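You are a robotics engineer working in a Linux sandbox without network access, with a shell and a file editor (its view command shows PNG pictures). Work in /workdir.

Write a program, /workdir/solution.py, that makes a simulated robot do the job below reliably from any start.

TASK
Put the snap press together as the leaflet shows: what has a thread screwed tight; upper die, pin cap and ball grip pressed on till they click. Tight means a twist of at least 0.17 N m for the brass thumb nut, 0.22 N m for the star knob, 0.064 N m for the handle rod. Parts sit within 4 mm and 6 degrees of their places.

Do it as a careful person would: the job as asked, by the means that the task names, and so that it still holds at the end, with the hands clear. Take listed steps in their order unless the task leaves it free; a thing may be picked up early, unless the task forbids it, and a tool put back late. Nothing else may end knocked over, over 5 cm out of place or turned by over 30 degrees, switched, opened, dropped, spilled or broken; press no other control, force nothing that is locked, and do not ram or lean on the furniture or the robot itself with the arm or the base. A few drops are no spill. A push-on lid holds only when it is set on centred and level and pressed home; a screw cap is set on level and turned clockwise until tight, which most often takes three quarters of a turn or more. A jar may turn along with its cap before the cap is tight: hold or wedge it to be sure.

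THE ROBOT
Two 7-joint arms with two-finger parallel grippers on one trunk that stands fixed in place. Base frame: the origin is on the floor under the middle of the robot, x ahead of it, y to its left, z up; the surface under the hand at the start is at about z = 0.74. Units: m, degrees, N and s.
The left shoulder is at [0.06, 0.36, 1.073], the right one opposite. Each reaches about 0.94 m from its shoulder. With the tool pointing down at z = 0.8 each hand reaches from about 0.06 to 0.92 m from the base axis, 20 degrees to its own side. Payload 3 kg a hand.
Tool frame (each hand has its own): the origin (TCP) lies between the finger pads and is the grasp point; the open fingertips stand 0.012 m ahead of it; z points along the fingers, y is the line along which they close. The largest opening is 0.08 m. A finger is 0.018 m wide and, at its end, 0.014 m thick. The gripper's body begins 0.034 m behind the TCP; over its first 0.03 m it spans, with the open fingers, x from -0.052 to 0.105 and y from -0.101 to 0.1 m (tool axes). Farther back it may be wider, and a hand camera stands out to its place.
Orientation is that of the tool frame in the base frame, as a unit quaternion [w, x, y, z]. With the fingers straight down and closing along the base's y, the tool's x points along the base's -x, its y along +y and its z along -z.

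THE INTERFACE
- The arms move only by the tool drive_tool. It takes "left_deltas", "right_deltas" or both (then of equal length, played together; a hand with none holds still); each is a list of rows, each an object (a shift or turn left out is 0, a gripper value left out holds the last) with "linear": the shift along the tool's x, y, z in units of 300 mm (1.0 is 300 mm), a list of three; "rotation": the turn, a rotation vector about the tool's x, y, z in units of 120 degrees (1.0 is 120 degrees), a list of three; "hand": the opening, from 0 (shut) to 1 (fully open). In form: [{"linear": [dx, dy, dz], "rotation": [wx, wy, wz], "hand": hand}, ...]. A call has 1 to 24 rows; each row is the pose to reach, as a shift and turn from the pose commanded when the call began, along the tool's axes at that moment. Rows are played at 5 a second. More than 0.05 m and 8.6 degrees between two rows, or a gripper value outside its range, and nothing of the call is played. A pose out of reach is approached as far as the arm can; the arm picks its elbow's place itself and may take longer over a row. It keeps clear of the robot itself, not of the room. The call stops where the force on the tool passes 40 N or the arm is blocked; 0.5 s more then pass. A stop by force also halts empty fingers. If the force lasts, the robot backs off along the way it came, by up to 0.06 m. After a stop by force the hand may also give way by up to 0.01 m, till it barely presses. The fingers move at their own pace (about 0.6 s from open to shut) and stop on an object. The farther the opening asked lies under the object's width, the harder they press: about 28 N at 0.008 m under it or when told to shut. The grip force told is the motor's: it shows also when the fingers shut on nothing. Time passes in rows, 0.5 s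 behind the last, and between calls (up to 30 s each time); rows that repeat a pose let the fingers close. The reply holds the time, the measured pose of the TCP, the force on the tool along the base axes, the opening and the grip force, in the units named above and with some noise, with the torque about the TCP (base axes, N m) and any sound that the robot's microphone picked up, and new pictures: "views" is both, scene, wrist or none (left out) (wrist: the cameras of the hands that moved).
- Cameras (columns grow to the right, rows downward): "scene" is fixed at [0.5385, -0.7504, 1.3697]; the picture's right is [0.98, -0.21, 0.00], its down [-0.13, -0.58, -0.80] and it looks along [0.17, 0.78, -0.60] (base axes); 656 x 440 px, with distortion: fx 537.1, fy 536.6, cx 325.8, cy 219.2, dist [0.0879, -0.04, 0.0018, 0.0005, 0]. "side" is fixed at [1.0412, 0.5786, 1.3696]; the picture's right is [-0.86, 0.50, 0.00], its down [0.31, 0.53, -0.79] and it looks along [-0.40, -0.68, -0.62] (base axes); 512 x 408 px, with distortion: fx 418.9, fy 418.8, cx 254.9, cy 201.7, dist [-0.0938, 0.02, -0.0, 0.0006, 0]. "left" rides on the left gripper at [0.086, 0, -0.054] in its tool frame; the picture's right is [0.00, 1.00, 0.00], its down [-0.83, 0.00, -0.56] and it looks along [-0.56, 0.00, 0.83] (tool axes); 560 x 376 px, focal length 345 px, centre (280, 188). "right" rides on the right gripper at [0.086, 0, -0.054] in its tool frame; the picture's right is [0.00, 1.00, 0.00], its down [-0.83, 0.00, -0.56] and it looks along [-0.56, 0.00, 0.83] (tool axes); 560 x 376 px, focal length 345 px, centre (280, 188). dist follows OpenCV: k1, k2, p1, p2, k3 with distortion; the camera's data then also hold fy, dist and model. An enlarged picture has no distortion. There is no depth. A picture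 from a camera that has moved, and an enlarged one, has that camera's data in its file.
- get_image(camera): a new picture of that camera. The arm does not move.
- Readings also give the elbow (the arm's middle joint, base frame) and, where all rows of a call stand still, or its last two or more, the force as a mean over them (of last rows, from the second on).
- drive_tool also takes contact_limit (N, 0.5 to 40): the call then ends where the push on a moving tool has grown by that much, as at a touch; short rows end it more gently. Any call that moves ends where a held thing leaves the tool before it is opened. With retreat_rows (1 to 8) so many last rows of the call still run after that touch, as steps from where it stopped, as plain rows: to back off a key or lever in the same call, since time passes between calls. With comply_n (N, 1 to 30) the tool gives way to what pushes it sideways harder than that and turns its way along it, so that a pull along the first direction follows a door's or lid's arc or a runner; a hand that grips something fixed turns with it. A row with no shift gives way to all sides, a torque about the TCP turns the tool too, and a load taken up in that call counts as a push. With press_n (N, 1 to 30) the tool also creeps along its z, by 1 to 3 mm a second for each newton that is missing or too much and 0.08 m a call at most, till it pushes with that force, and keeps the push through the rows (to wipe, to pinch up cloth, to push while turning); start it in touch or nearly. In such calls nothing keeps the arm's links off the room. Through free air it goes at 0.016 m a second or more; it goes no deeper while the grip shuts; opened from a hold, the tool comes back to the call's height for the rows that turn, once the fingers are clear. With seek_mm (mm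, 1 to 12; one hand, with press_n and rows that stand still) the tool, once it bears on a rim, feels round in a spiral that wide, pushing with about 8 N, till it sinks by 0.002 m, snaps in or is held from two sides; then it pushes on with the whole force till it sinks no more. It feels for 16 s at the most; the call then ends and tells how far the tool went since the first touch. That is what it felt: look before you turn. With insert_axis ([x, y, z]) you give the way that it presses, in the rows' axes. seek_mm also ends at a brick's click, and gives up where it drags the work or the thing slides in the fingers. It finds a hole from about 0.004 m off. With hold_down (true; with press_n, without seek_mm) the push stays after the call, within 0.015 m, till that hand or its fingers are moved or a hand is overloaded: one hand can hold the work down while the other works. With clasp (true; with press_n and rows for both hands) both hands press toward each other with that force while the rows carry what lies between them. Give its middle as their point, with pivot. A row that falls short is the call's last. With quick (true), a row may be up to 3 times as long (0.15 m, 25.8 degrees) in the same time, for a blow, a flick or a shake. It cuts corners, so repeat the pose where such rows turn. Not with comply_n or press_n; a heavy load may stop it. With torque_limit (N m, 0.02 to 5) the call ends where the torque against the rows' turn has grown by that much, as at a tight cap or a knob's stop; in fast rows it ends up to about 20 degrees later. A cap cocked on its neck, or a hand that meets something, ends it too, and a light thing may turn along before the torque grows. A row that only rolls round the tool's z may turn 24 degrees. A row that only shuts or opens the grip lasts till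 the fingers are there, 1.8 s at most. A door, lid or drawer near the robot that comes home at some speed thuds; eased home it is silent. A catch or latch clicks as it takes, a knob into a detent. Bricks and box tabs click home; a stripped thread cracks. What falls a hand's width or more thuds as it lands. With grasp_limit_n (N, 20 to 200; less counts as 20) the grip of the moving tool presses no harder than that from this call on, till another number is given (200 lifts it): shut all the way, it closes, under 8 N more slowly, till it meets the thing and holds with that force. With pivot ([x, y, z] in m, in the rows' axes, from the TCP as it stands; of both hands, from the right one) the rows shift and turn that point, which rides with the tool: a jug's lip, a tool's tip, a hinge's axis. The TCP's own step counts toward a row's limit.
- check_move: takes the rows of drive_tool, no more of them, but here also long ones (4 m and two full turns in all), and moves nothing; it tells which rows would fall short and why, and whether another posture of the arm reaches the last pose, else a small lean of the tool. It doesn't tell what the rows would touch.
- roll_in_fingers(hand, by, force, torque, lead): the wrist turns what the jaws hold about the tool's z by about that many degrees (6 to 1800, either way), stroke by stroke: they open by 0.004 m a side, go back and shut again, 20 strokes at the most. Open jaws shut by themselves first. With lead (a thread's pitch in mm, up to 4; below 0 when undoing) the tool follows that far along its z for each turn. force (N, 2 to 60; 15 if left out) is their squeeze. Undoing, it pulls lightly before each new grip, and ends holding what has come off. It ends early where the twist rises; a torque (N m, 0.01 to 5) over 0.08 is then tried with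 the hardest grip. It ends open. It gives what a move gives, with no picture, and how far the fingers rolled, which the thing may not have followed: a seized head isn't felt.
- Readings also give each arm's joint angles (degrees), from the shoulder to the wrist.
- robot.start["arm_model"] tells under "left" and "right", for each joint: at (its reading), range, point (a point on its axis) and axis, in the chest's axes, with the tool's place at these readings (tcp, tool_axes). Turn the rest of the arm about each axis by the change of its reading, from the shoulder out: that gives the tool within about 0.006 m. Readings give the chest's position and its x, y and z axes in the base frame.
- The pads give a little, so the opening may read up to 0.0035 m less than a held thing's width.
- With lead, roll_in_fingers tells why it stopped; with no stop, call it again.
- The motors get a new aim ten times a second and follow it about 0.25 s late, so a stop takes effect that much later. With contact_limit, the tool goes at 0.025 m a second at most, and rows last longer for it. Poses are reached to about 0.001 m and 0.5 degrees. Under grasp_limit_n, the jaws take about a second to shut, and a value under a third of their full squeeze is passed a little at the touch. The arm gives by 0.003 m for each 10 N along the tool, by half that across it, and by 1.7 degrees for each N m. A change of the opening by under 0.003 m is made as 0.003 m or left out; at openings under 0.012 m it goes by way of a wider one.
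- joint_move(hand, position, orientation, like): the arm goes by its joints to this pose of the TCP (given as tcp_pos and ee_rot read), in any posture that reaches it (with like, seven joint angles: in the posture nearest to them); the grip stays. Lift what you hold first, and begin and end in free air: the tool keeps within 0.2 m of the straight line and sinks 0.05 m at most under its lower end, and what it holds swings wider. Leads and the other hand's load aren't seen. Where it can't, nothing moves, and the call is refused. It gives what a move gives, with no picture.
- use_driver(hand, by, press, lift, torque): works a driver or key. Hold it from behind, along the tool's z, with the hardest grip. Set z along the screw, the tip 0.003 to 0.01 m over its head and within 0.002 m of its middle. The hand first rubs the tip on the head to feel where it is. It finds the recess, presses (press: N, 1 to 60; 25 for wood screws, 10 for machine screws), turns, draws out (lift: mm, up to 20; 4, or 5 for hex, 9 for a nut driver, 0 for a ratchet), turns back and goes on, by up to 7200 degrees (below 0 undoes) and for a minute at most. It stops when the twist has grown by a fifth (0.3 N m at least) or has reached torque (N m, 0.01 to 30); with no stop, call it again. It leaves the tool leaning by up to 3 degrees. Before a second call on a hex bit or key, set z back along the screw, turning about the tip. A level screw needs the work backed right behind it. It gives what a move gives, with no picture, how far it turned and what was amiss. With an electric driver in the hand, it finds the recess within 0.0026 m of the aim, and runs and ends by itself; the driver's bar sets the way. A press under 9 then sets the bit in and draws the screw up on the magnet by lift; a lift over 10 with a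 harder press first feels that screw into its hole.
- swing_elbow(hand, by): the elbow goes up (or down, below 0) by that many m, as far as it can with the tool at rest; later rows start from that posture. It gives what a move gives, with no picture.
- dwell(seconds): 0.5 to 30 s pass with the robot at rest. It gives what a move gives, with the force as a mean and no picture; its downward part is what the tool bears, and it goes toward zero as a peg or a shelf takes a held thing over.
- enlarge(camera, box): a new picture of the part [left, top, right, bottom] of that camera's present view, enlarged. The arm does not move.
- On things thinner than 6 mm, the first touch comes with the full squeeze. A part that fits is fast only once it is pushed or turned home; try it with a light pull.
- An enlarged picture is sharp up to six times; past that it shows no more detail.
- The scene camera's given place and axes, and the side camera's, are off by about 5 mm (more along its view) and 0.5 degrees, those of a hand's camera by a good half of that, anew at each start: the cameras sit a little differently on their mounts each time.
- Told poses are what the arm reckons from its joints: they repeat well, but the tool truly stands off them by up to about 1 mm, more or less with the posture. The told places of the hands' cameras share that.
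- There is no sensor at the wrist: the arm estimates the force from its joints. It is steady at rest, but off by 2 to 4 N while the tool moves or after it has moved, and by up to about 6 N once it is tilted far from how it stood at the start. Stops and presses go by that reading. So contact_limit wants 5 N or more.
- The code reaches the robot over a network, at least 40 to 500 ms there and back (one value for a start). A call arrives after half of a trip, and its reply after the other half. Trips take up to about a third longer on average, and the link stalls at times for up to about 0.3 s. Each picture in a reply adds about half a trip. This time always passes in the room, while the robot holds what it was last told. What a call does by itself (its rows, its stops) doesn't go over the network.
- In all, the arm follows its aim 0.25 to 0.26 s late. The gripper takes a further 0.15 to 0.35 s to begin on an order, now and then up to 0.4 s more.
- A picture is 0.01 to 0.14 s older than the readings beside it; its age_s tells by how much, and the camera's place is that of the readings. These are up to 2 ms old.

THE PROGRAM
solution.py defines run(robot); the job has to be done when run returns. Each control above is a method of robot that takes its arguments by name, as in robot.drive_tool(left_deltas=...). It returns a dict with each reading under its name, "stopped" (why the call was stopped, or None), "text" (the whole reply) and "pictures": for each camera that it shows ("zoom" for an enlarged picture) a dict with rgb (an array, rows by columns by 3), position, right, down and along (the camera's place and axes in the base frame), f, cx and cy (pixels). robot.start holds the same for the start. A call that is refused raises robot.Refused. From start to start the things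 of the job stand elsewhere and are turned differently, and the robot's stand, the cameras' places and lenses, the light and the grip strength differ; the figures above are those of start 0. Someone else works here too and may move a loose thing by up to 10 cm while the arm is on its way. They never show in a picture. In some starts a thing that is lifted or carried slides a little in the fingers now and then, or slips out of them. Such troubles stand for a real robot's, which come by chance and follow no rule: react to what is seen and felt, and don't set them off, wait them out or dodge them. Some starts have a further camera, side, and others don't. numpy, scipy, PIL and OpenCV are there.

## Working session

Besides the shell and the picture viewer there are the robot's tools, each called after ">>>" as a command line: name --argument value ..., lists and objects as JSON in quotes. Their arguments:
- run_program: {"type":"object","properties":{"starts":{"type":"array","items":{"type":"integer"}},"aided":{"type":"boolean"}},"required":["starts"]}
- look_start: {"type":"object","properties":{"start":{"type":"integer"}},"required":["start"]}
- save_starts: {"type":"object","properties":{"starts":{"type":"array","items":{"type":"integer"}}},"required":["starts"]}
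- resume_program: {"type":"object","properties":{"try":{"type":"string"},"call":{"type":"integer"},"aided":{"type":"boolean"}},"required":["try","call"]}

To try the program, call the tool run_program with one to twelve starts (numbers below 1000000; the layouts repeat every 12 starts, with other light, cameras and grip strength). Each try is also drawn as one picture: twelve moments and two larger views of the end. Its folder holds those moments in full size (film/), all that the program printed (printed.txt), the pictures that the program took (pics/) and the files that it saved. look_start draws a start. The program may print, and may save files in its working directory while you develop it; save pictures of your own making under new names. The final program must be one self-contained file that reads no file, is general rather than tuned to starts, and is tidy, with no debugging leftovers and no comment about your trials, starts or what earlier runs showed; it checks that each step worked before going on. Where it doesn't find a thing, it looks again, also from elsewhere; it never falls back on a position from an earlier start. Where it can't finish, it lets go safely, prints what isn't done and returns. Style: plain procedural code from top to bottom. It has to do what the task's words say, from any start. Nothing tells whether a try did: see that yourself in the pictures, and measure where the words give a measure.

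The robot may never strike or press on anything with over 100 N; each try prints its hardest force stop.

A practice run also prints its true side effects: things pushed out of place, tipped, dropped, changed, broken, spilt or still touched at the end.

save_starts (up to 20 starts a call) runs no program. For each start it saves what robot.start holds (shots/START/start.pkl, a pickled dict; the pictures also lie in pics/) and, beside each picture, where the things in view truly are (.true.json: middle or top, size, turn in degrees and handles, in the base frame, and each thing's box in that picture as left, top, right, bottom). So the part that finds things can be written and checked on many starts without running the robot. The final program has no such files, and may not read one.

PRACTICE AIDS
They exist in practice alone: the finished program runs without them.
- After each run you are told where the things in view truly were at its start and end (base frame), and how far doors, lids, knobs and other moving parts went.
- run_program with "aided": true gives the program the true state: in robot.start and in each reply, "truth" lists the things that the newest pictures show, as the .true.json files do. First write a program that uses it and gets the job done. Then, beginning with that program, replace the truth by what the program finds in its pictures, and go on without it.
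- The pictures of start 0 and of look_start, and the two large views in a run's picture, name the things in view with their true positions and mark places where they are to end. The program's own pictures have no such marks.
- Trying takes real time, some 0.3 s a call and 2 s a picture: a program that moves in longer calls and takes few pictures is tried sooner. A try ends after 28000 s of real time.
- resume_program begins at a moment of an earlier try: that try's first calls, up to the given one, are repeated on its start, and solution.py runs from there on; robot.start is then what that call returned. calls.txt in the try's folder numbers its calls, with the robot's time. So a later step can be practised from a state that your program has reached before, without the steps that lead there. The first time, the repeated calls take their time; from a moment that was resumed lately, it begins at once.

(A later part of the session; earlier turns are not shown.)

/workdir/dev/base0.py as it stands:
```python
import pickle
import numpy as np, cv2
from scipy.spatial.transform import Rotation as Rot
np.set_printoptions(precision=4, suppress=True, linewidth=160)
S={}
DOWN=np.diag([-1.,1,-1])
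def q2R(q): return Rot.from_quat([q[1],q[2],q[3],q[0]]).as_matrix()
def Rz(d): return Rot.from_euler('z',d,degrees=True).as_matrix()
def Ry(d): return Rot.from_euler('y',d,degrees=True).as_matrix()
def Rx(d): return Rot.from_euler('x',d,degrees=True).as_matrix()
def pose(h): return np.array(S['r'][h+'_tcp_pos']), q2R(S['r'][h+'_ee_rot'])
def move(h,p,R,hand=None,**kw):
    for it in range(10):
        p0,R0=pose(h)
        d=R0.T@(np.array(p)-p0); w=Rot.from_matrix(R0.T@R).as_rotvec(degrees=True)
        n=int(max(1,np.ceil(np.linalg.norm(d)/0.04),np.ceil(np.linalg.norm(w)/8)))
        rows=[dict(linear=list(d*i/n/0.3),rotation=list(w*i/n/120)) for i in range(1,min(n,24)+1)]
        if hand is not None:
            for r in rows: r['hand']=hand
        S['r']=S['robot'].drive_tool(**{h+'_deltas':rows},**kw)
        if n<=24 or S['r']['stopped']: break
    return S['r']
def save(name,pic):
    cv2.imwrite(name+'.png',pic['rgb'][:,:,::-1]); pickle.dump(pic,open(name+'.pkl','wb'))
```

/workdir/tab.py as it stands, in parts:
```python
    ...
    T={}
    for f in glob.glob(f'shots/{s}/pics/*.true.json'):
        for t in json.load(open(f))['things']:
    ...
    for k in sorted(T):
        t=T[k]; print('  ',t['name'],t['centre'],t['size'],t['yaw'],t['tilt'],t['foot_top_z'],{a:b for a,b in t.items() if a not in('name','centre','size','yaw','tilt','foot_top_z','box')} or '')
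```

View /workdir/pics/leaflet_s.png

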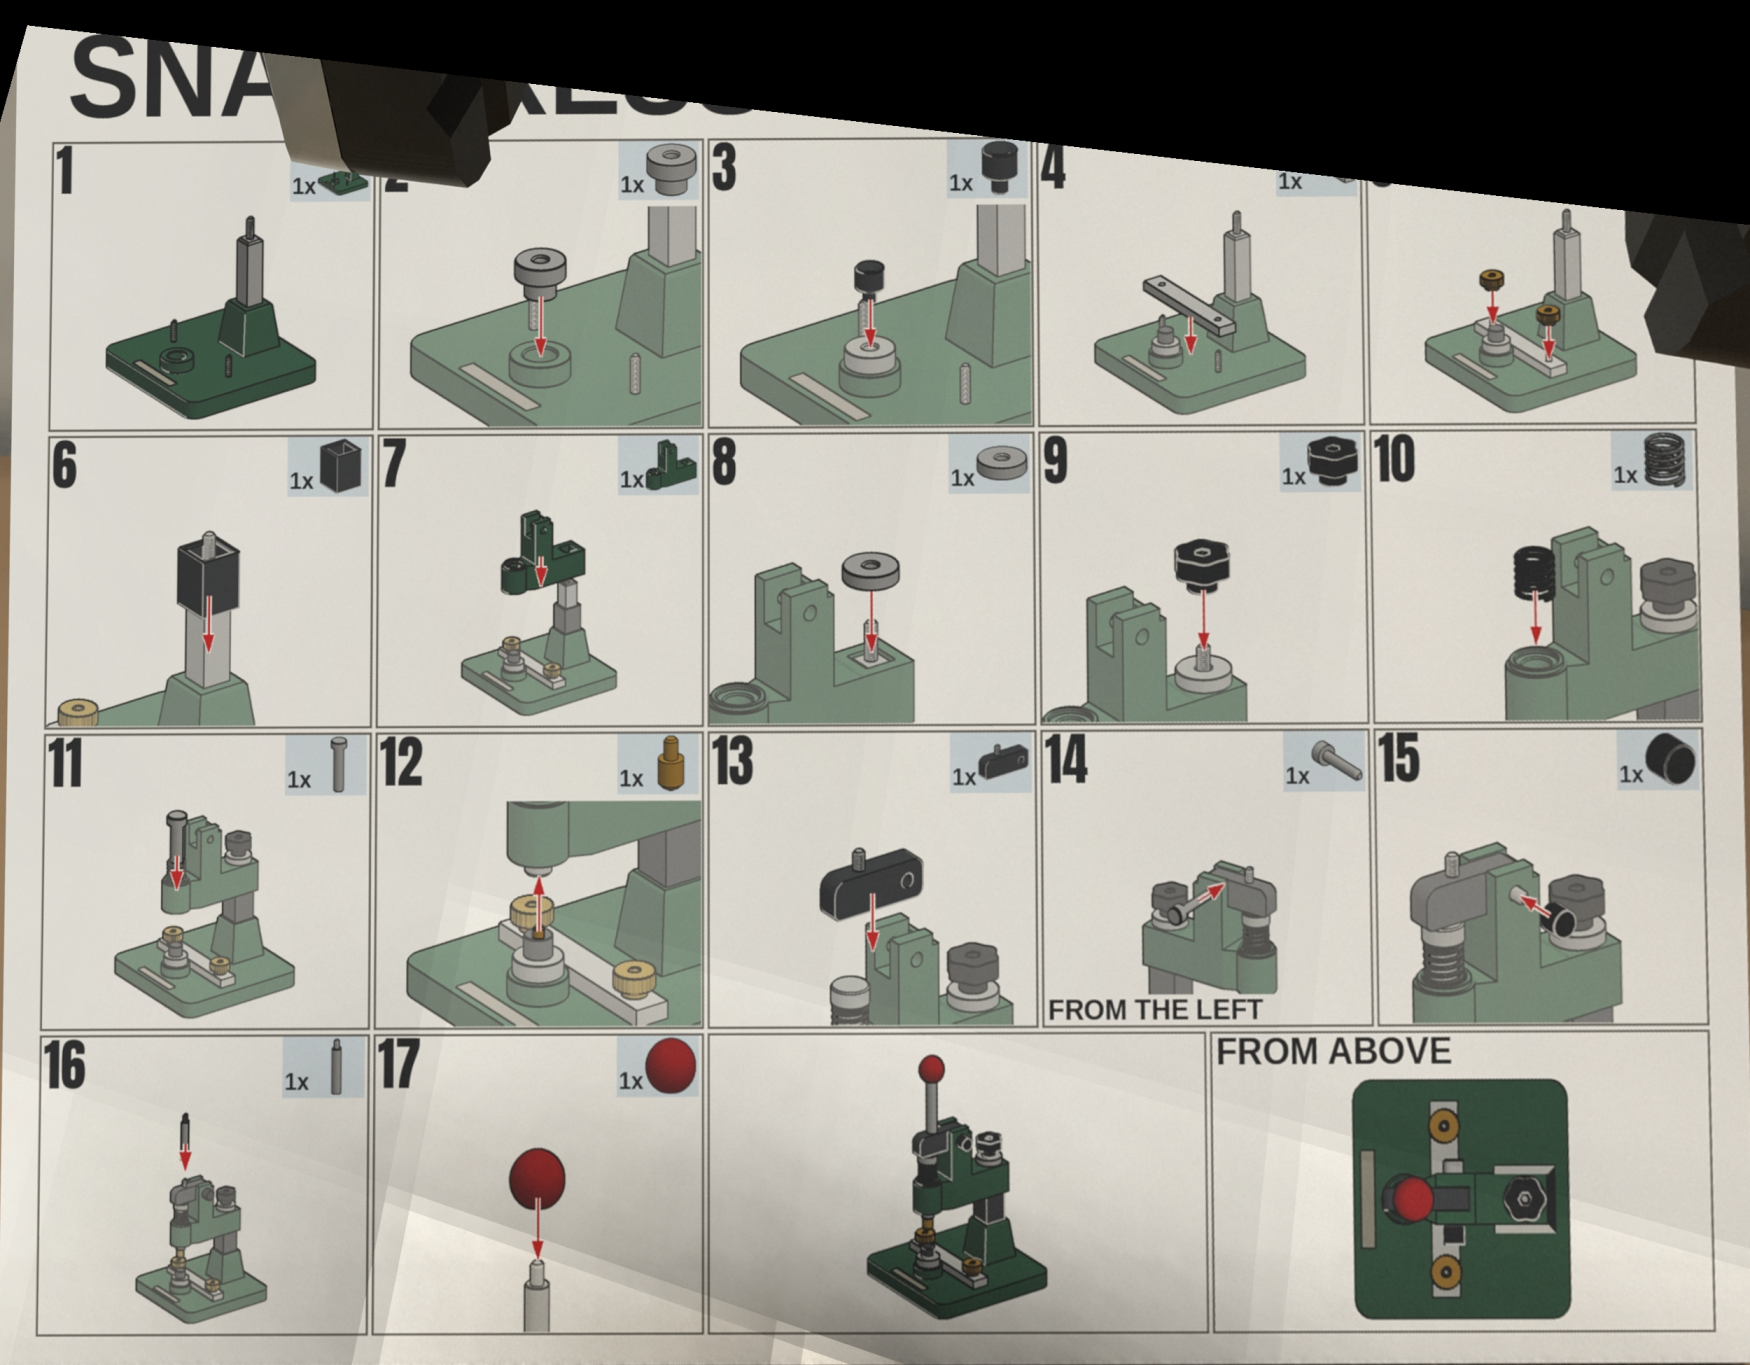

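```bash
cd /workdir; cat >> dev/base0.py <<'E'
CAMP=np.array([0.086,0,-0.054]); CAMA=np.array([-0.5622,0,0.827])
def proj(pic,P):
    d=np.atleast_2d(P)-pic['position']; z=d@pic['along']
    return np.c_[pic['cx']+pic['f']*(d@pic['right'])/z, pic['cy']+pic['f']*(d@pic['down'])/z]
def campic(h):
    p,R=pose(h)
    return dict(position=p+R@CAMP,along=R@CAMA,right=R[:,1],down=R@np.array([-0.827,0,-0.5622]),f=345.2,cx=280,cy=188)
def zoom(h,P,half,name=None):
    c=campic(h); u=proj(c,P)[0]; z=(np.array(P)-c['position'])@c['along']
    hh=min(188,max(31.5,c['f']*half/z)); hw=hh*560/376
    x=np.clip(u[0],hw,560-hw); y=np.clip(u[1],hh,376-hh)
    r=S['robot'].enlarge(camera=h,box=[int(round(v)) for v in (x-hw,y-hh,x+hw,y+hh)])
    p=r['pictures']['zoom']; p['tcp']=pose(h); p['hand']=h
    if name: save(name,p)
    return p
def view(h,P,R,dist):
    p=np.array(P)-R@(CAMP+CAMA*dist)
    r=move(h,p,R)
    if r['stopped']: print('stopped',r['stopped'])
    return r
E
cat dev/base0.py > solution.py; cat >> solution.py <<'E'
def run(robot):
    S['robot']=robot; S['r']=robot.start
    T={t['name']:np.array(t['centre']) for t in robot.start['truth']}
    T['ball']=np.array([0.635,-0.222,0.755]); T['rod']=np.array([0.807,-0.366,0.78])
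    sz={t['name']:max(t['size']) for t in robot.start['truth']}; sz['ball']=.03; sz['rod']=.08
    move('right',[0.55,-0.2,0.86],Ry(-25)@DOWN)
    for n in ['die holder','brass thumb nut','pin cap','ball','cloth fence']: zoom('right',T[n],sz[n]*0.7,'a_'+n.replace(' ','_'))
    move('right',[0.70,-0.28,0.87],Ry(-25)@DOWN)
    for n in ['cupped lower die','brass upper die','pivot pin','rod']: zoom('right',T[n],sz[n]*0.7,'a_'+n.replace(' ','_'))
    move('left',[0.55,0.25,0.92],Ry(-20)@DOWN)
    for n in ['press head','lever block','press ram','star knob']: zoom('left',T[n],sz[n]*0.6,'a_'+n.replace(' ','_'))
    move('left',[0.80,0.32,0.95],Rz(-80)@Ry(-20)@DOWN)
    move('left',[0.82,0.32,0.83],Rz(-90)@Ry(-30)@DOWN)
    for n in ['return spring','clamp collar','square spacer','press base','star knob']: zoom('left',T[n],sz[n]*0.7,'b_'+n.replace(' ','_'))
    move('left',[0.82,0.42,0.9],Rz(-90)@Ry(-30)@DOWN)
    move('left',[0.58,0.42,0.83],Rz(-85)@Ry(-35)@DOWN)
    for n in ['press head','lever block','press ram']: zoom('left',T[n],sz[n]*0.55,'b_'+n.replace(' ','_'))
    print(S['r']['text'])
E
cat > dev/mont.py <<'E'
import sys,cv2,numpy as np,os
# mont.py out cols scale files... (pictures turned by 180 degrees with -r)
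a=sys.argv[1:]; rot='-r' in a; a=[x for x in a if x!='-r']
g='-g' in a; a=[x for x in a if x!='-g']
out,cols,sc=a[0],int(a[1]),float(a[2]); ims=[]
for f in a[3:]:
    im=cv2.imread(f)
    if rot: im=im[::-1,::-1].copy()
    if g: im=(255*(im/255.)**0.6).astype(np.uint8)
    im=cv2.resize(im,None,fx=sc,fy=sc,interpolation=cv2.INTER_AREA if sc<1 else cv2.INTER_CUBIC)
    cv2.putText(im,os.path.basename(f)[:-4],(3,14),0,0.45,(0,255,255),1); ims.append(im)
h=max(i.shape[0] for i in ims); w=max(i.shape[1] for i in ims)
M=np.zeros((h*((len(ims)+cols-1)//cols),w*cols,3),np.uint8)
for k,i in enumerate(ims): M[k//cols*h:k//cols*h+i.shape[0],k%cols*w:k%cols*w+i.shape[1]]=i
cv2.imwrite(out,M)
E
```

```text
(no output)
```

>>> run_program --starts '[0]' --aided true

```text
start 0: the program ran to its end; ended at 17 s after 28 calls; force stops 0; side effects: none; picture: runs/005_start0/film.png
truly, at the start (base frame, m): press base middle [0.747, -0.028, 0.818], turned -84.0 degrees; die holder middle [0.715, -0.159, 0.75], turned -109.0 degrees; cupped lower die middle [0.831, -0.232, 0.767], turned -100.0 degrees; cloth fence middle [0.576, -0.148, 0.745], turned -93.0 degrees; square spacer middle [0.904, 0.124, 0.757], turned -77.0 degrees; press head middle [0.612, 0.147, 0.787], turned -77.0 degrees; clamp collar middle [0.887, 0.184, 0.744], turned -87.0 degrees; return spring middle [0.801, 0.182, 0.752], turned -82.0 degrees; press ram middle [0.69, 0.293, 0.78], turned -87.0 degrees; lever block middle [0.6, 0.264, 0.758], turned -86.0 degrees; pivot pin middle [0.815, -0.321, 0.772], turned -100.0 degrees; brass thumb nut middle [0.591, -0.042, 0.747], turned -92.0 degrees; brass thumb nut middle [0.63, -0.157, 0.747], turned -89.0 degrees; star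 knob middle [0.706, 0.237, 0.75], turned -72.0 degrees; brass upper die middle [0.823, -0.276, 0.769], turned -100.0 degrees; pin cap middle [0.708, -0.291, 0.747], turned -110.0 degrees
truly, at the end (base frame, m): press base middle [0.747, -0.028, 0.818], turned -84.0 degrees; die holder middle [0.715, -0.159, 0.75], turned -109.0 degrees; cupped lower die middle [0.831, -0.232, 0.767], turned -100.0 degrees; cloth fence middle [0.576, -0.148, 0.745], turned -93.0 degrees; square spacer middle [0.904, 0.124, 0.757], turned -77.0 degrees; press head middle [0.612, 0.147, 0.787], turned -77.0 degrees; clamp collar middle [0.887, 0.184, 0.744], turned -87.0 degrees; return spring middle [0.801, 0.182, 0.752], turned -82.0 degrees; press ram middle [0.69, 0.293, 0.78], turned -87.0 degrees; lever block middle [0.6, 0.264, 0.758], turned -86.0 degrees; pivot pin middle [0.815, -0.321, 0.772], turned -100.0 degrees; brass thumb nut middle [0.591, -0.042, 0.747], turned -92.0 degrees; brass thumb nut middle [0.63, -0.157, 0.747], turned -89.0 degrees; star knob middle [0.706, 0.237, 0.75], turned -72.0 degrees; brass upper die middle [0.823, -0.276, 0.769], turned -100.0 degrees; pin cap middle [0.708, -0.291, 0.747], turned -110.0 degrees
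time_s: 16.0
left_tcp_pos: [0.5798, 0.42, 0.8291]
left_ee_rot: [0.223, 0.643, 0.704, -0.201]
left_force: [1.0, -0.6, 1.5]
left_wrist_torque: [0.29, 0.04, 0.05]
left_gripper_width: 0.08
left_grasp_force: 0.0
left_joint angles: [-53.5, 30.5, 39.0, 127.7, 25.5, 38.2, -123.7]
left_elbow: [0.2299, 0.5022, 1.3131]
right_tcp_pos: [0.7003, -0.2798, 0.8711]
right_ee_rot: [0.217, 0.0, 0.976, -0.001]
right_force: [1.2, -1.3, -2.2]
right_wrist_torque: [-0.01, -0.08, 0.15]
right_gripper_width: 0.08
right_grasp_force: 0.1
right_joint angles: [-2.9, 27.8, 6.7, 121.2, -35.1, 7.3, 36.3]
right_elbow: [0.2799, -0.3609, 1.314]
left joints allow a turn about the tool's z of: [140.0, -260.0]
chest position: [0.0, -0.0, 1.0728]
chest axes: [[1.0, 0.0001, -0.0001], [-0.0001, 1.0, 0.0001], [0.0001, -0.0001, 1.0]]
```

```bash
cd /workdir; d=runs/005_start0; python3 dev/mont.py pics/m1.png 3 1 -r -g $d/a_{die_holder,brass_thumb_nut,pin_cap,ball,cloth_fence,cupped_lower_die,brass_upper_die,pivot_pin,rod}.png;  python3 dev/mont.py pics/m2.png 3 1 -r -g $d/a_{press_head,lever_block,press_ram,star_knob}.png $d/b_*.png
```

```text
(no output)
```

View /workdir/pics/m1.png

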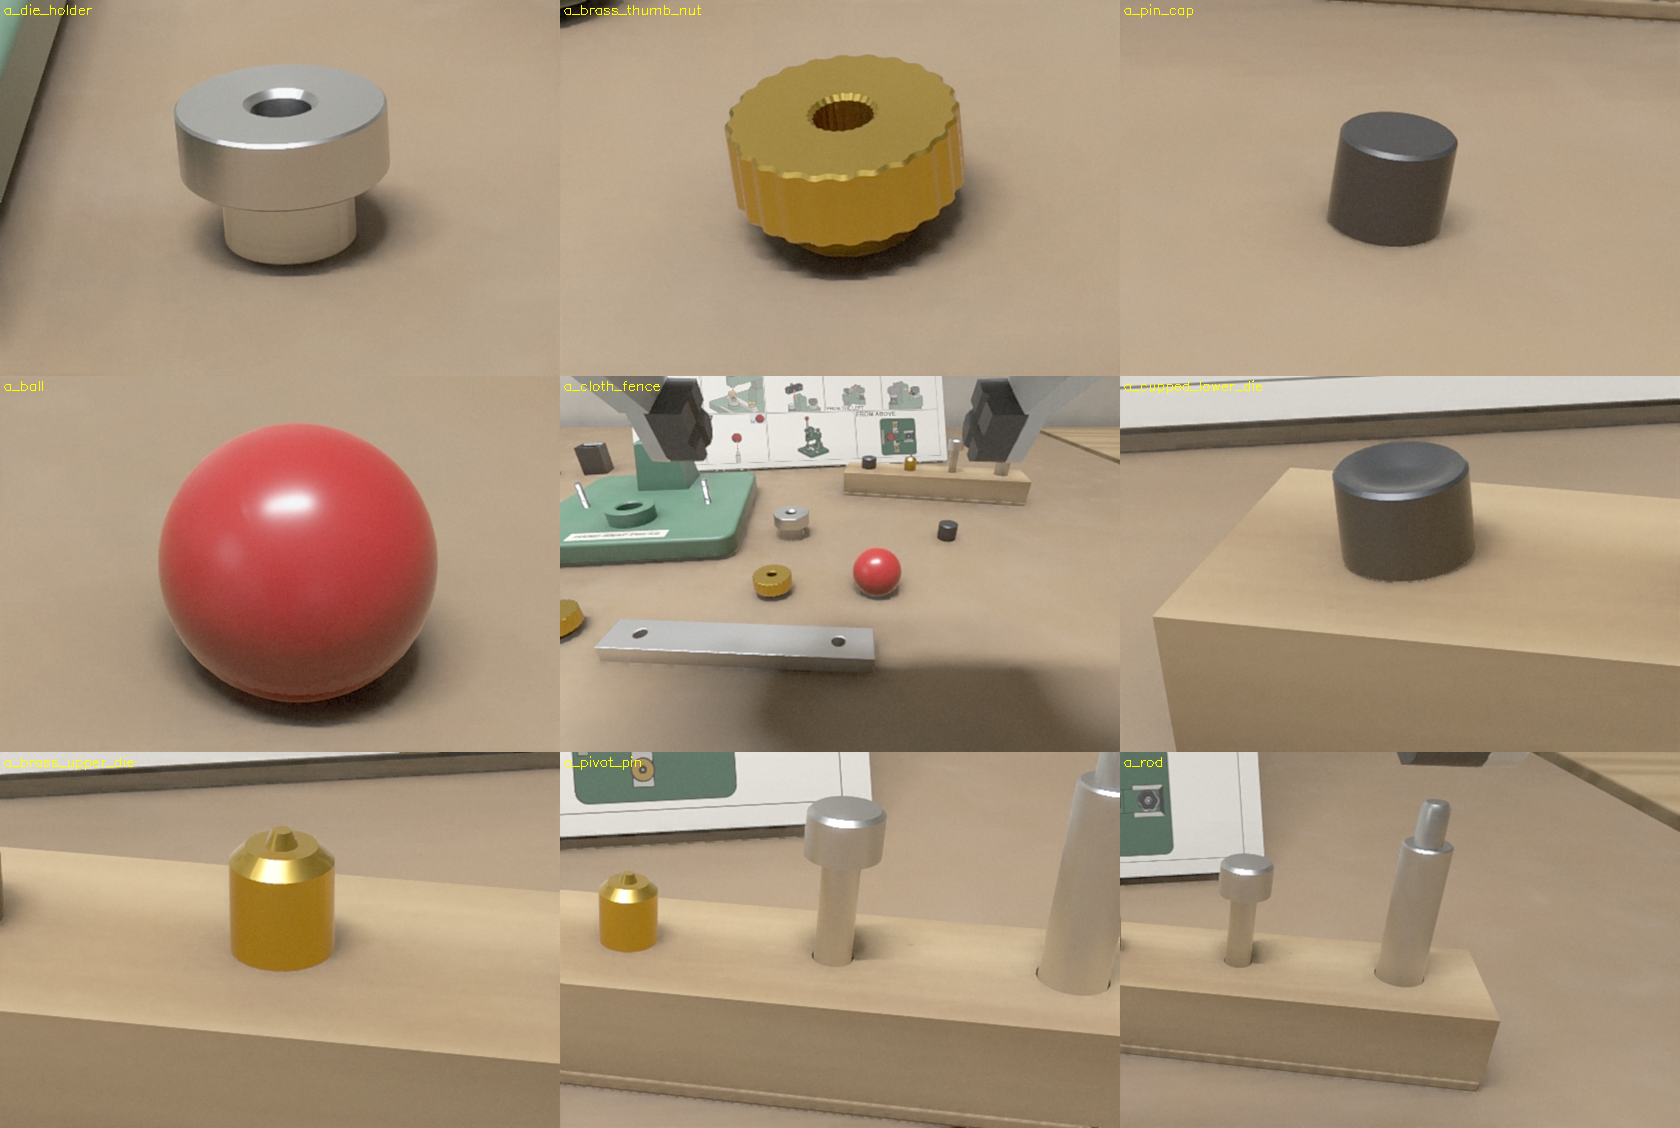

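View /workdir/pics/m2.png

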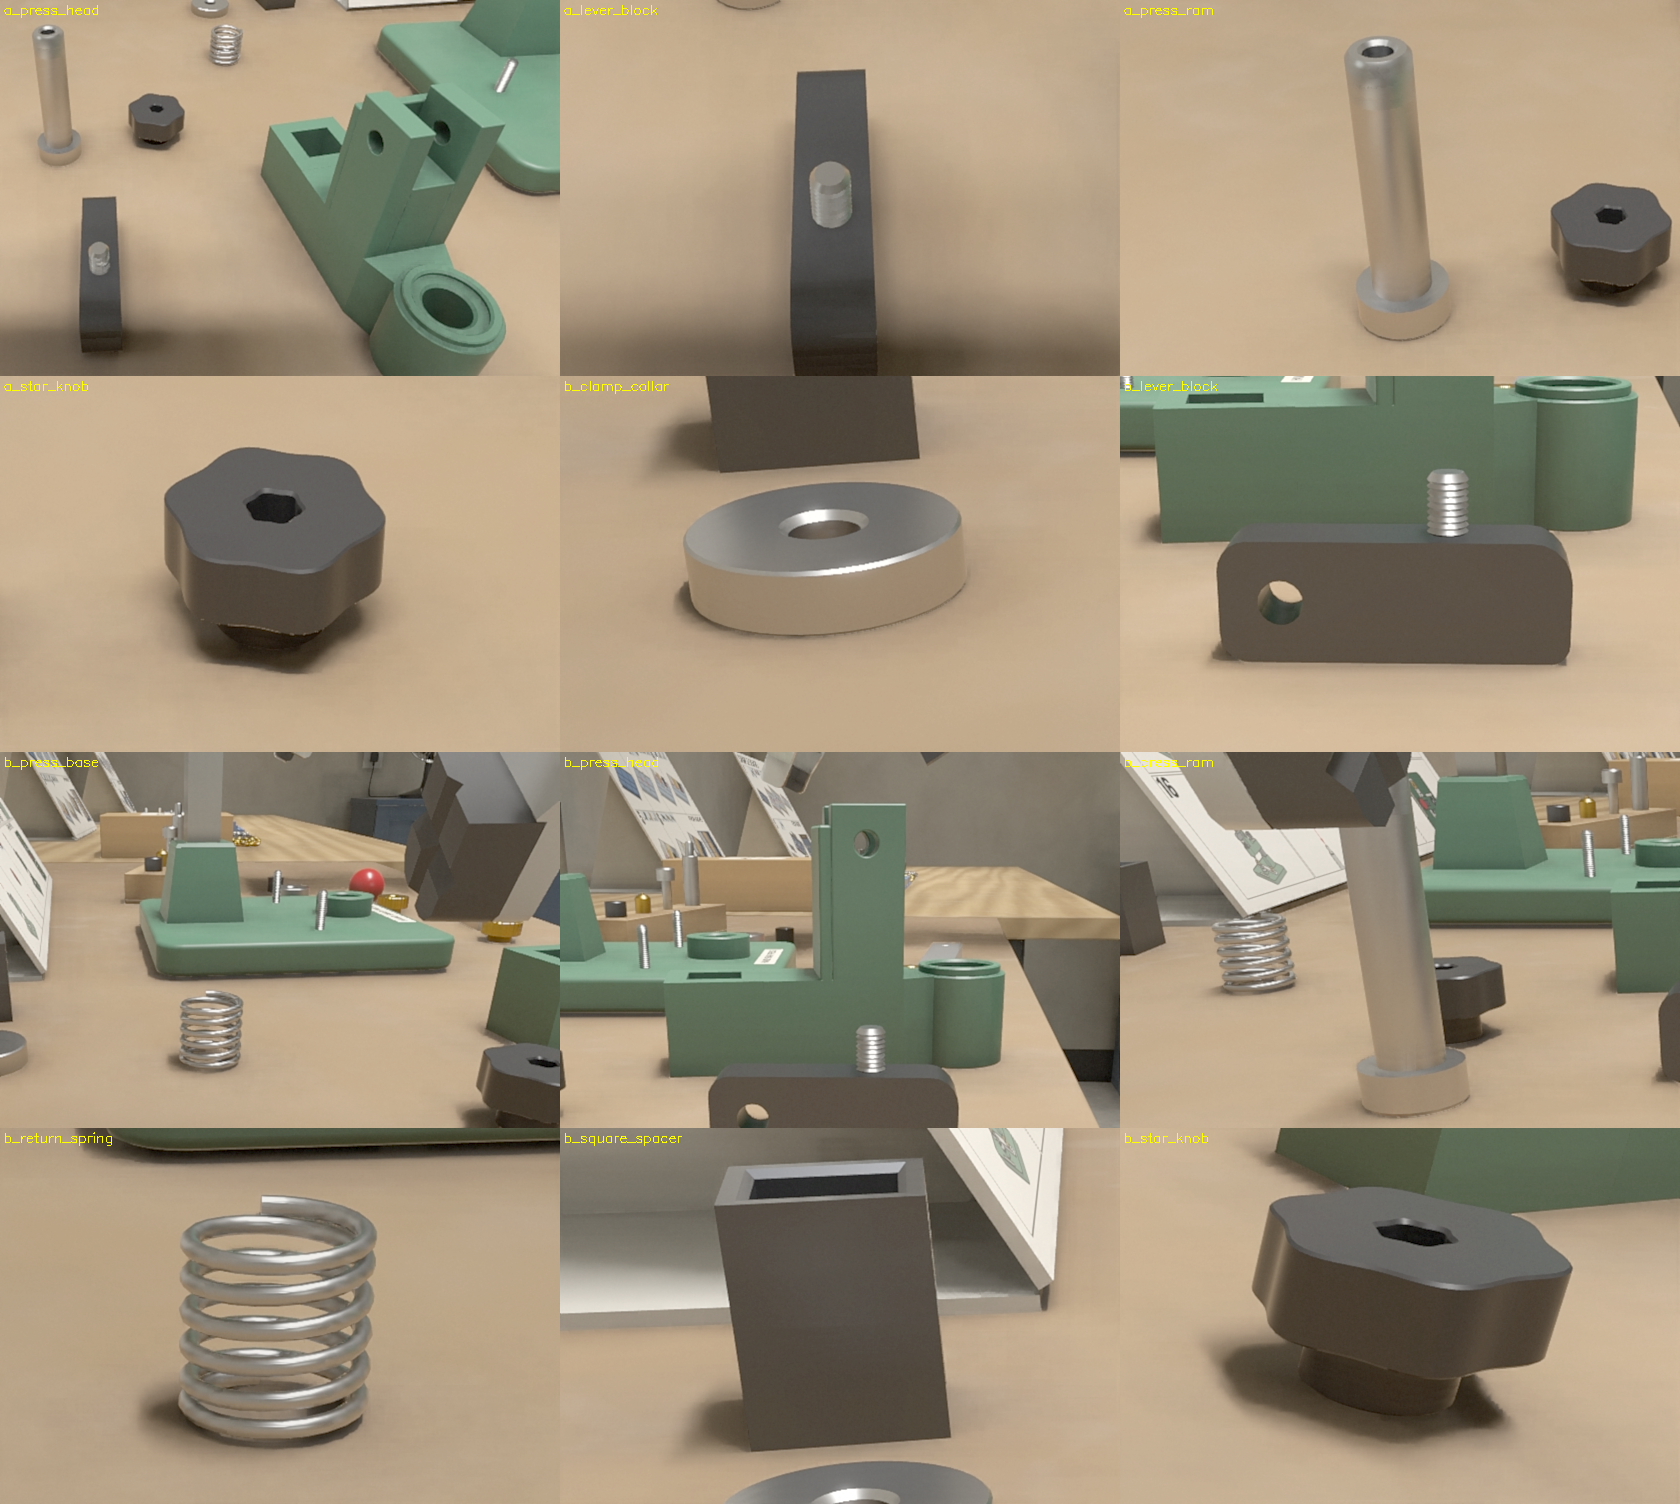

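```bash
cd /workdir; cat > dev/lay.py <<'E'
import json,glob,collections,pickle,cv2,numpy as np
A=collections.defaultdict(list)
for s in range(0,20):
    T={}
    for f in glob.glob(f'shots/{s}/pics/*.true.json'):
        for t in json.load(open(f))['things']:
            T[(t['name'],tuple(t['centre']))]=t
    for k,t in T.items(): A[k[0]].append(t['centre']+[t['yaw'],t['tilt']]+t['size']+t['foot_top_z'])
    st=pickle.load(open(f'shots/{s}/start.pkl','rb'))
    print(s,len(T),[ (t['centre'][:2],t['yaw']) for t in T.values() if t['name']=='press base'],st['left_tcp_pos'],st['right_tcp_pos'],st['chest position'],list(st['pictures']))
for k,v in A.items():
    v=np.array(v); print(k,len(v),v.min(0).tolist(),v.max(0).tolist())
ims=[]
for s in range(12):
    st=pickle.load(open(f'shots/{s}/start.pkl','rb'))
    X,Y=np.meshgrid(np.arange(1.05,0.48,-0.002),np.arange(0.55,-0.55,-0.002),indexing='ij')
    out=np.zeros(X.shape+(3,),np.uint8)
    for c in ['left','right']:
        p=st['pictures'][c]; d=np.stack([X,Y,0*X+0.74],-1)-p['position']; z=d@p['along']
        u=(p['cx']+p['f']*(d@p['right'])/z).astype(np.float32); v=(p['cy']+p['f']*(d@p['down'])/z).astype(np.float32)
        im=cv2.remap(p['rgb'],u,v,cv2.INTER_LINEAR)
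        m=(im.sum(2)>0)&((out.sum(2)==0)|(Y<0)); out[m]=im[m]
    cv2.putText(out,str(s),(3,14),0,0.5,(255,255,0),1); ims.append(out[:,:,::-1])
cv2.imwrite('pics/lay.png',np.vstack([np.hstack(ims[i:i+3]) for i in range(0,12,3)]))
E
python3 dev/lay.py
```

```text
0 16 [([0.747, -0.028], -84.0)] [0.5889, 0.2736, 1.0054] [0.5739, -0.2222, 1.0577] [-0.0001, 0.0001, 1.0728] ['scene', 'right', 'left', 'side']
1 16 [([0.726, -0.009], -75.0)] [0.5875, 0.2899, 1.0899] [0.6257, -0.262, 1.0936] [-0.0001, 0.0001, 1.0731] ['scene', 'right', 'left', 'side']
2 16 [([0.742, 0.014], -75.0)] [0.5911, 0.2423, 1.0209] [0.6121, -0.2962, 1.041] [0.0002, 0.0001, 1.0732] ['scene', 'right', 'left', 'side']
3 16 [([0.742, 0.099], -91.0)] [0.5159, 0.3289, 1.0697] [0.5994, -0.1855, 1.0701] [0.0001, -0.0001, 1.073] ['scene', 'right', 'left', 'side']
4 16 [([0.73, -0.012], -78.0)] [0.5201, 0.2416, 1.0072] [0.6207, -0.2297, 1.0819] [0.0002, 0.0001, 1.0732] ['scene', 'right', 'left', 'side']
5 16 [([0.747, -0.004], -91.0)] [0.509, 0.2103, 1.0486] [0.5678, -0.2301, 1.0074] [0.0001, 0.0001, 1.073] ['scene', 'right', 'left', 'side']
6 16 [([0.78, 0.093], -75.0)] [0.5449, 0.2665, 1.0639] [0.6072, -0.1449, 1.024] [0.0, 0.0001, 1.0729] ['scene', 'right', 'left', 'side']
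7 16 [([0.758, 0.006], -92.0)] [0.5653, 0.2948, 1.0831] [0.6349, -0.2579, 1.0651] [-0.0001, 0.0, 1.0728] ['scene', 'right', 'left', 'side']
8 16 [([0.778, -0.018], -93.0)] [0.5588, 0.2281, 1.057] [0.58, -0.2475, 1.0828] [0.0, -0.0003, 1.0731] ['scene', 'right', 'left', 'side']
9 16 [([0.806, 0.129], -89.0)] [0.4885, 0.3197, 1.0987] [0.4938, -0.1672, 1.0604] [0.0001, -0.0001, 1.0729] ['scene', 'right', 'left', 'side']
10 16 [([0.761, -0.024], -87.0)] [0.6102, 0.2032, 1.0112] [0.5493, -0.3074, 1.0868] [-0.0, -0.0, 1.073] ['scene', 'right', 'left', 'side']
11 16 [([0.748, 0.006], -74.0)] [0.5501, 0.2235, 1.0754] [0.517, -0.2099, 1.0641] [-0.0001, -0.0001, 1.073] ['scene', 'right', 'left', 'side']
12 16 [([0.747, -0.028], -84.0)] [0.6111, 0.2946, 1.0571] [0.4754, -0.2088, 1.0466] [0.0, 0.0002, 1.073] ['scene', 'right', 'left', 'side']
13 16 [([0.726, -0.009], -75.0)] [0.4695, 0.2376, 1.0977] [0.5359, -0.2056, 1.0079] [0.0, 0.0001, 1.073] ['scene', 'right', 'left', 'side']
14 16 [([0.742, 0.014], -75.0)] [0.5558, 0.2456, 1.0149] [0.4891, -0.2247, 1.0636] [-0.0, -0.0, 1.073] ['scene', 'right', 'left', 'side']
15 16 [([0.742, 0.099], -91.0)] [0.5051, 0.261, 1.0796] [0.5389, -0.1358, 1.0238] [-0.0001, -0.0, 1.0731] ['scene', 'right', 'left', 'side']
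16 16 [([0.73, -0.012], -78.0)] [0.4938, 0.2135, 1.0536] [0.5413, -0.2928, 1.0293] [-0.0, 0.0, 1.0732] ['scene', 'right', 'left', 'side']
17 16 [([0.747, -0.004], -91.0)] [0.5463, 0.261, 1.0673] [0.493, -0.2367, 1.0365] [-0.0002, -0.0001, 1.0732] ['scene', 'right', 'left', 'side']
18 16 [([0.78, 0.093], -75.0)] [0.5457, 0.3365, 1.0937] [0.5708, -0.2295, 1.0788] [-0.0001, 0.0001, 1.0729] ['scene', 'right', 'left', 'side']
19 16 [([0.758, 0.006], -92.0)] [0.5223, 0.2566, 1.0222] [0.5287, -0.1858, 1.0685] [0.0001, -0.0001, 1.0729] ['scene', 'right', 'left', 'side']
press base 20 [0.726, -0.028, 0.818, -93.0, 0.0, 0.166, 0.166, 0.156, 0.74, 0.896] [0.806, 0.129, 0.818, -74.0, 0.0, 0.166, 0.166, 0.156, 0.74, 0.896]
die holder 20 [0.637, -0.179, 0.75, -109.0, 0.0, 0.03, 0.03, 0.021, 0.74, 0.761] [0.867, -0.023, 0.75, -61.0, 0.0, 0.03, 0.03, 0.021, 0.74, 0.761]
cupped lower die 20 [0.792, -0.232, 0.767, -112.0, 0.0, 0.017, 0.017, 0.021, 0.757, 0.778] [0.861, -0.1, 0.767, -76.0, 0.0, 0.017, 0.017, 0.021, 0.757, 0.778]
cloth fence 20 [0.561, -0.272, 0.745, -109.0, 0.0, 0.14, 0.022, 0.01, 0.74, 0.75] [0.598, -0.087, 0.745, -84.0, 0.0, 0.14, 0.022, 0.01, 0.74, 0.75]
square spacer 20 [0.805, 0.087, 0.757, -120.0, 0.0, 0.028, 0.028, 0.035, 0.74, 0.775] [0.925, 0.275, 0.757, -53.0, 0.0, 0.028, 0.028, 0.035, 0.74, 0.775]
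press head 20 [0.612, 0.134, 0.787, -105.0, 0.0, 0.036, 0.131, 0.095, 0.74, 0.835] [0.738, 0.259, 0.787, -68.0, 0.0, 0.036, 0.131, 0.095, 0.74, 0.835]
clamp collar 20 [0.839, 0.105, 0.744, -123.0, 0.0, 0.033, 0.033, 0.008, 0.74, 0.748] [0.932, 0.346, 0.744, -62.0, 0.0, 0.033, 0.033, 0.008, 0.74, 0.748]
return spring 20 [0.749, 0.153, 0.752, -122.0, 0.0, 0.024, 0.024, 0.025, 0.74, 0.765] [0.851, 0.352, 0.752, -62.0, 0.0, 0.024, 0.024, 0.025, 0.74, 0.765]
press ram 20 [0.661, 0.21, 0.78, -128.0, 0.0, 0.025, 0.025, 0.08, 0.74, 0.82] [0.874, 0.382, 0.78, -57.0, 0.0, 0.025, 0.025, 0.08, 0.74, 0.82]
lever block 20 [0.571, 0.216, 0.758, -112.0, 0.0, 0.016, 0.067, 0.036, 0.74, 0.776] [0.678, 0.348, 0.758, -63.0, 0.0, 0.016, 0.067, 0.036, 0.74, 0.776]
pivot pin 20 [0.795, -0.321, 0.772, -112.0, 180.0, 0.016, 0.016, 0.056, 0.744, 0.8] [0.857, -0.19, 0.772, -76.0, 180.0, 0.016, 0.016, 0.056, 0.744, 0.8]
brass thumb nut 40 [0.565, -0.283, 0.747, -125.0, 0.0, 0.025, 0.025, 0.014, 0.74, 0.754] [0.776, -0.008, 0.747, -52.0, 0.0, 0.025, 0.025, 0.014, 0.74, 0.754]
star knob 20 [0.694, 0.182, 0.75, -124.0, 0.0, 0.034, 0.034, 0.021, 0.74, 0.761] [0.939, 0.443, 0.75, -52.0, 0.0, 0.034, 0.034, 0.021, 0.74, 0.761]
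brass upper die 20 [0.794, -0.276, 0.769, -112.0, 0.0, 0.013, 0.013, 0.026, 0.756, 0.782] [0.859, -0.145, 0.769, -76.0, 0.0, 0.013, 0.013, 0.026, 0.756, 0.782]
pin cap 20 [0.548, -0.337, 0.747, -121.0, 0.0, 0.016, 0.016, 0.014, 0.74, 0.754] [0.766, -0.114, 0.747, -57.0, 0.0, 0.016, 0.016, 0.014, 0.74, 0.754]
```

View /workdir/pics/lay.png

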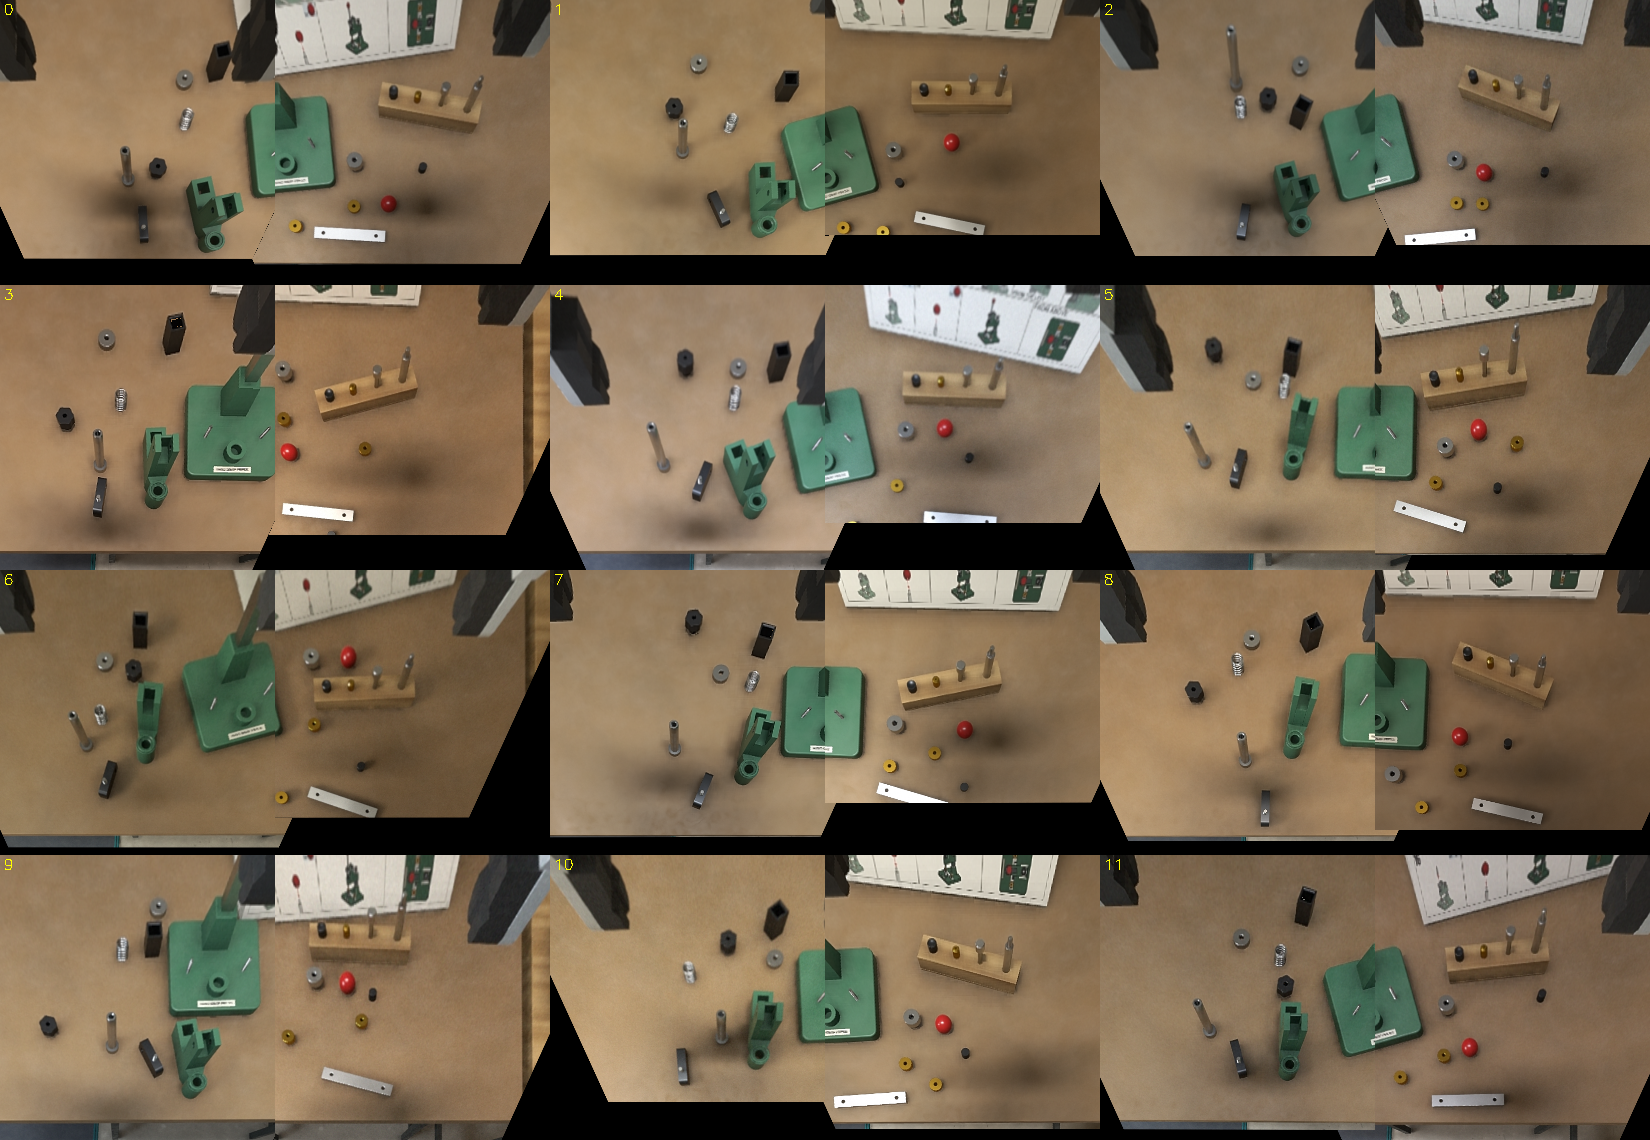

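```bash
cd /workdir
python3 - <<'E'
import pickle,glob,numpy as np
exec(open('dev/base0.py').read())
for s in range(6):
    st=pickle.load(open(f'shots/{s}/start.pkl','rb'))
    for h in ['left','right']:
        p=st['pictures'][h]; R=q2R(st[h+'_ee_rot']); print(s,h,R.T@(p['position']-st[h+'_tcp_pos']),R.T@p['along'],R.T@p['right'],p['f'],p['rgb'].shape)
for f in sorted(glob.glob('runs/005_start0/*.pkl'))[::2]:
    p=pickle.load(open(f,'rb')); t,R=p['tcp']; print(f[16:],p['hand'],R.T@(p['position']-t),R.T@p['along'],R.T@p['right'],p['f'],p['cx'],p['cy'],p['rgb'].shape)
E
ls -l --time-style=full-iso runs/005_start0 | head -8
```

```text
0 left [ 0.0864  0.0014 -0.0543] [-0.5625 -0.0007  0.8268] [-0.0005  1.      0.0004] 345.2 (376, 560, 3)
0 right [ 0.0878 -0.0011 -0.0541] [-0.5619 -0.0004  0.8271] [0.0004 1.     0.0007] 345.2 (376, 560, 3)
1 left [ 0.0869 -0.0008 -0.0543] [-0.5631  0.001   0.8264] [ 0.0007  1.     -0.0007] 345.2 (376, 560, 3)
1 right [ 0.0849  0.0001 -0.0539] [-0.563   0.0005  0.8264] [-0.      1.     -0.0004] 345.2 (376, 560, 3)
2 left [ 0.0851 -0.0004 -0.054 ] [-0.5628 -0.0006  0.8265] [-0.0002  1.      0.0007] 345.2 (376, 560, 3)
2 right [ 0.0861  0.0015 -0.0539] [-0.5621 -0.0007  0.8271] [0.0002 1.     0.001 ] 345.2 (376, 560, 3)
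3 left [ 0.0862 -0.001  -0.0545] [-0.563   0.      0.8265] [0. 1. 0.] 345.2 (376, 560, 3)
3 right [ 0.0856  0.0004 -0.0537] [-0.5637  0.0003  0.8261] [0.0006 1.     0.    ] 345.2 (376, 560, 3)
4 left [ 0.0863 -0.0007 -0.0544] [-0.5625  0.0016  0.8269] [ 0.0009  1.     -0.0014] 345.2 (376, 560, 3)
4 right [ 0.0847  0.0003 -0.054 ] [-0.5618  0.0011  0.8272] [ 0.0012  1.     -0.0007] 345.2 (376, 560, 3)
5 left [ 0.0852  0.0004 -0.0543] [-0.5625  0.0019  0.8269] [ 0.0016  1.     -0.0012] 345.2 (376, 560, 3)
5 right [ 0.0877  0.0007 -0.0538] [-0.563   0.0005  0.8266] [ 0.0005  1.     -0.0003] 345.2 (376, 560, 3)
a_ball.pkl right [ 0.087  -0.0009 -0.055 ] [-0.5618 -0.0003  0.8272] [0.0005 1.     0.0008] 1966.9 473.7 233.6 (376, 560, 3)
a_brass_upper_die.pkl right [ 0.0875 -0.0011 -0.0544] [-0.5632  0.0007  0.8263] [ 0.0006  1.     -0.0004] 2056.8 250.2 59.9 (376, 560, 3)
a_cupped_lower_die.pkl right [ 0.0875 -0.0012 -0.0545] [-0.5629  0.0006  0.8265] [ 0.0003  1.     -0.0005] 2056.8 -101.3 48.0 (376, 560, 3)
a_lever_block.pkl left [ 0.0864  0.0013 -0.0543] [-0.5609 -0.0016  0.828 ] [-0.0013  1.      0.001 ] 1064.0 219.9 474.6 (376, 560, 3)
a_pivot_pin.pkl right [ 0.0875 -0.001  -0.0543] [-0.5634  0.0007  0.8263] [ 0.0007  1.     -0.0004] 1157.7 476.2 120.9 (376, 560, 3)
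a_press_ram.pkl left [ 0.0864  0.0012 -0.0544] [-0.5608 -0.0017  0.8279] [-0.0015  1.      0.0011] 1128.8 118.2 150.4 (376, 560, 3)
a_star_knob.pkl left [ 0.0863  0.0012 -0.0544] [-0.5607 -0.0017  0.828 ] [-0.0015  1.      0.0011] 2056.8 375.3 226.7 (376, 560, 3)
b_lever_block.pkl left [ 0.0873  0.0003 -0.0552] [-0.5613 -0.0032  0.8275] [0.0013 1.     0.0048] 1352.0 250.6 35.3 (376, 560, 3)
b_press_head.pkl left [ 0.0875  0.0001 -0.0554] [-0.5615 -0.0017  0.8275] [0.0014 1.0001 0.0029] 952.4 262.1 -71.3 (376, 560, 3)
b_return_spring.pkl left [ 0.0877 -0.0002 -0.0547] [-0.5623  0.0013  0.8268] [0.0028 1.     0.0004] 2056.8 434.9 -65.2 (376, 560, 3)
b_star_knob.pkl left [ 0.0881 -0.0006 -0.0544] [-0.5618  0.0025  0.8272] [0.0044 1.     0.    ] 1597.8 1180.2 146.3 (376, 560, 3)
total 18752
-rw-r--r-- 1 agent agent  632381 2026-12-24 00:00:39.830227187 +0000 a_ball.pkl
-rw-r--r-- 1 agent agent  229708 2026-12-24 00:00:39.824076804 +0000 a_ball.png
-rw-r--r-- 1 agent agent  632381 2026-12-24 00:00:38.702845304 +0000 a_brass_thumb_nut.pkl
-rw-r--r-- 1 agent agent  231964 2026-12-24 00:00:38.696076763 +0000 a_brass_thumb_nut.png
-rw-r--r-- 1 agent agent  632381 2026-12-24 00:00:43.846558818 +0000 a_brass_upper_die.pkl
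-rw-r--r-- 1 agent agent  228413 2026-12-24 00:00:43.840076951 +0000 a_brass_upper_die.png
-rw-r--r-- 1 agent agent  632381 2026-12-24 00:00:40.464461359 +0000 a_cloth_fence.pkl
```

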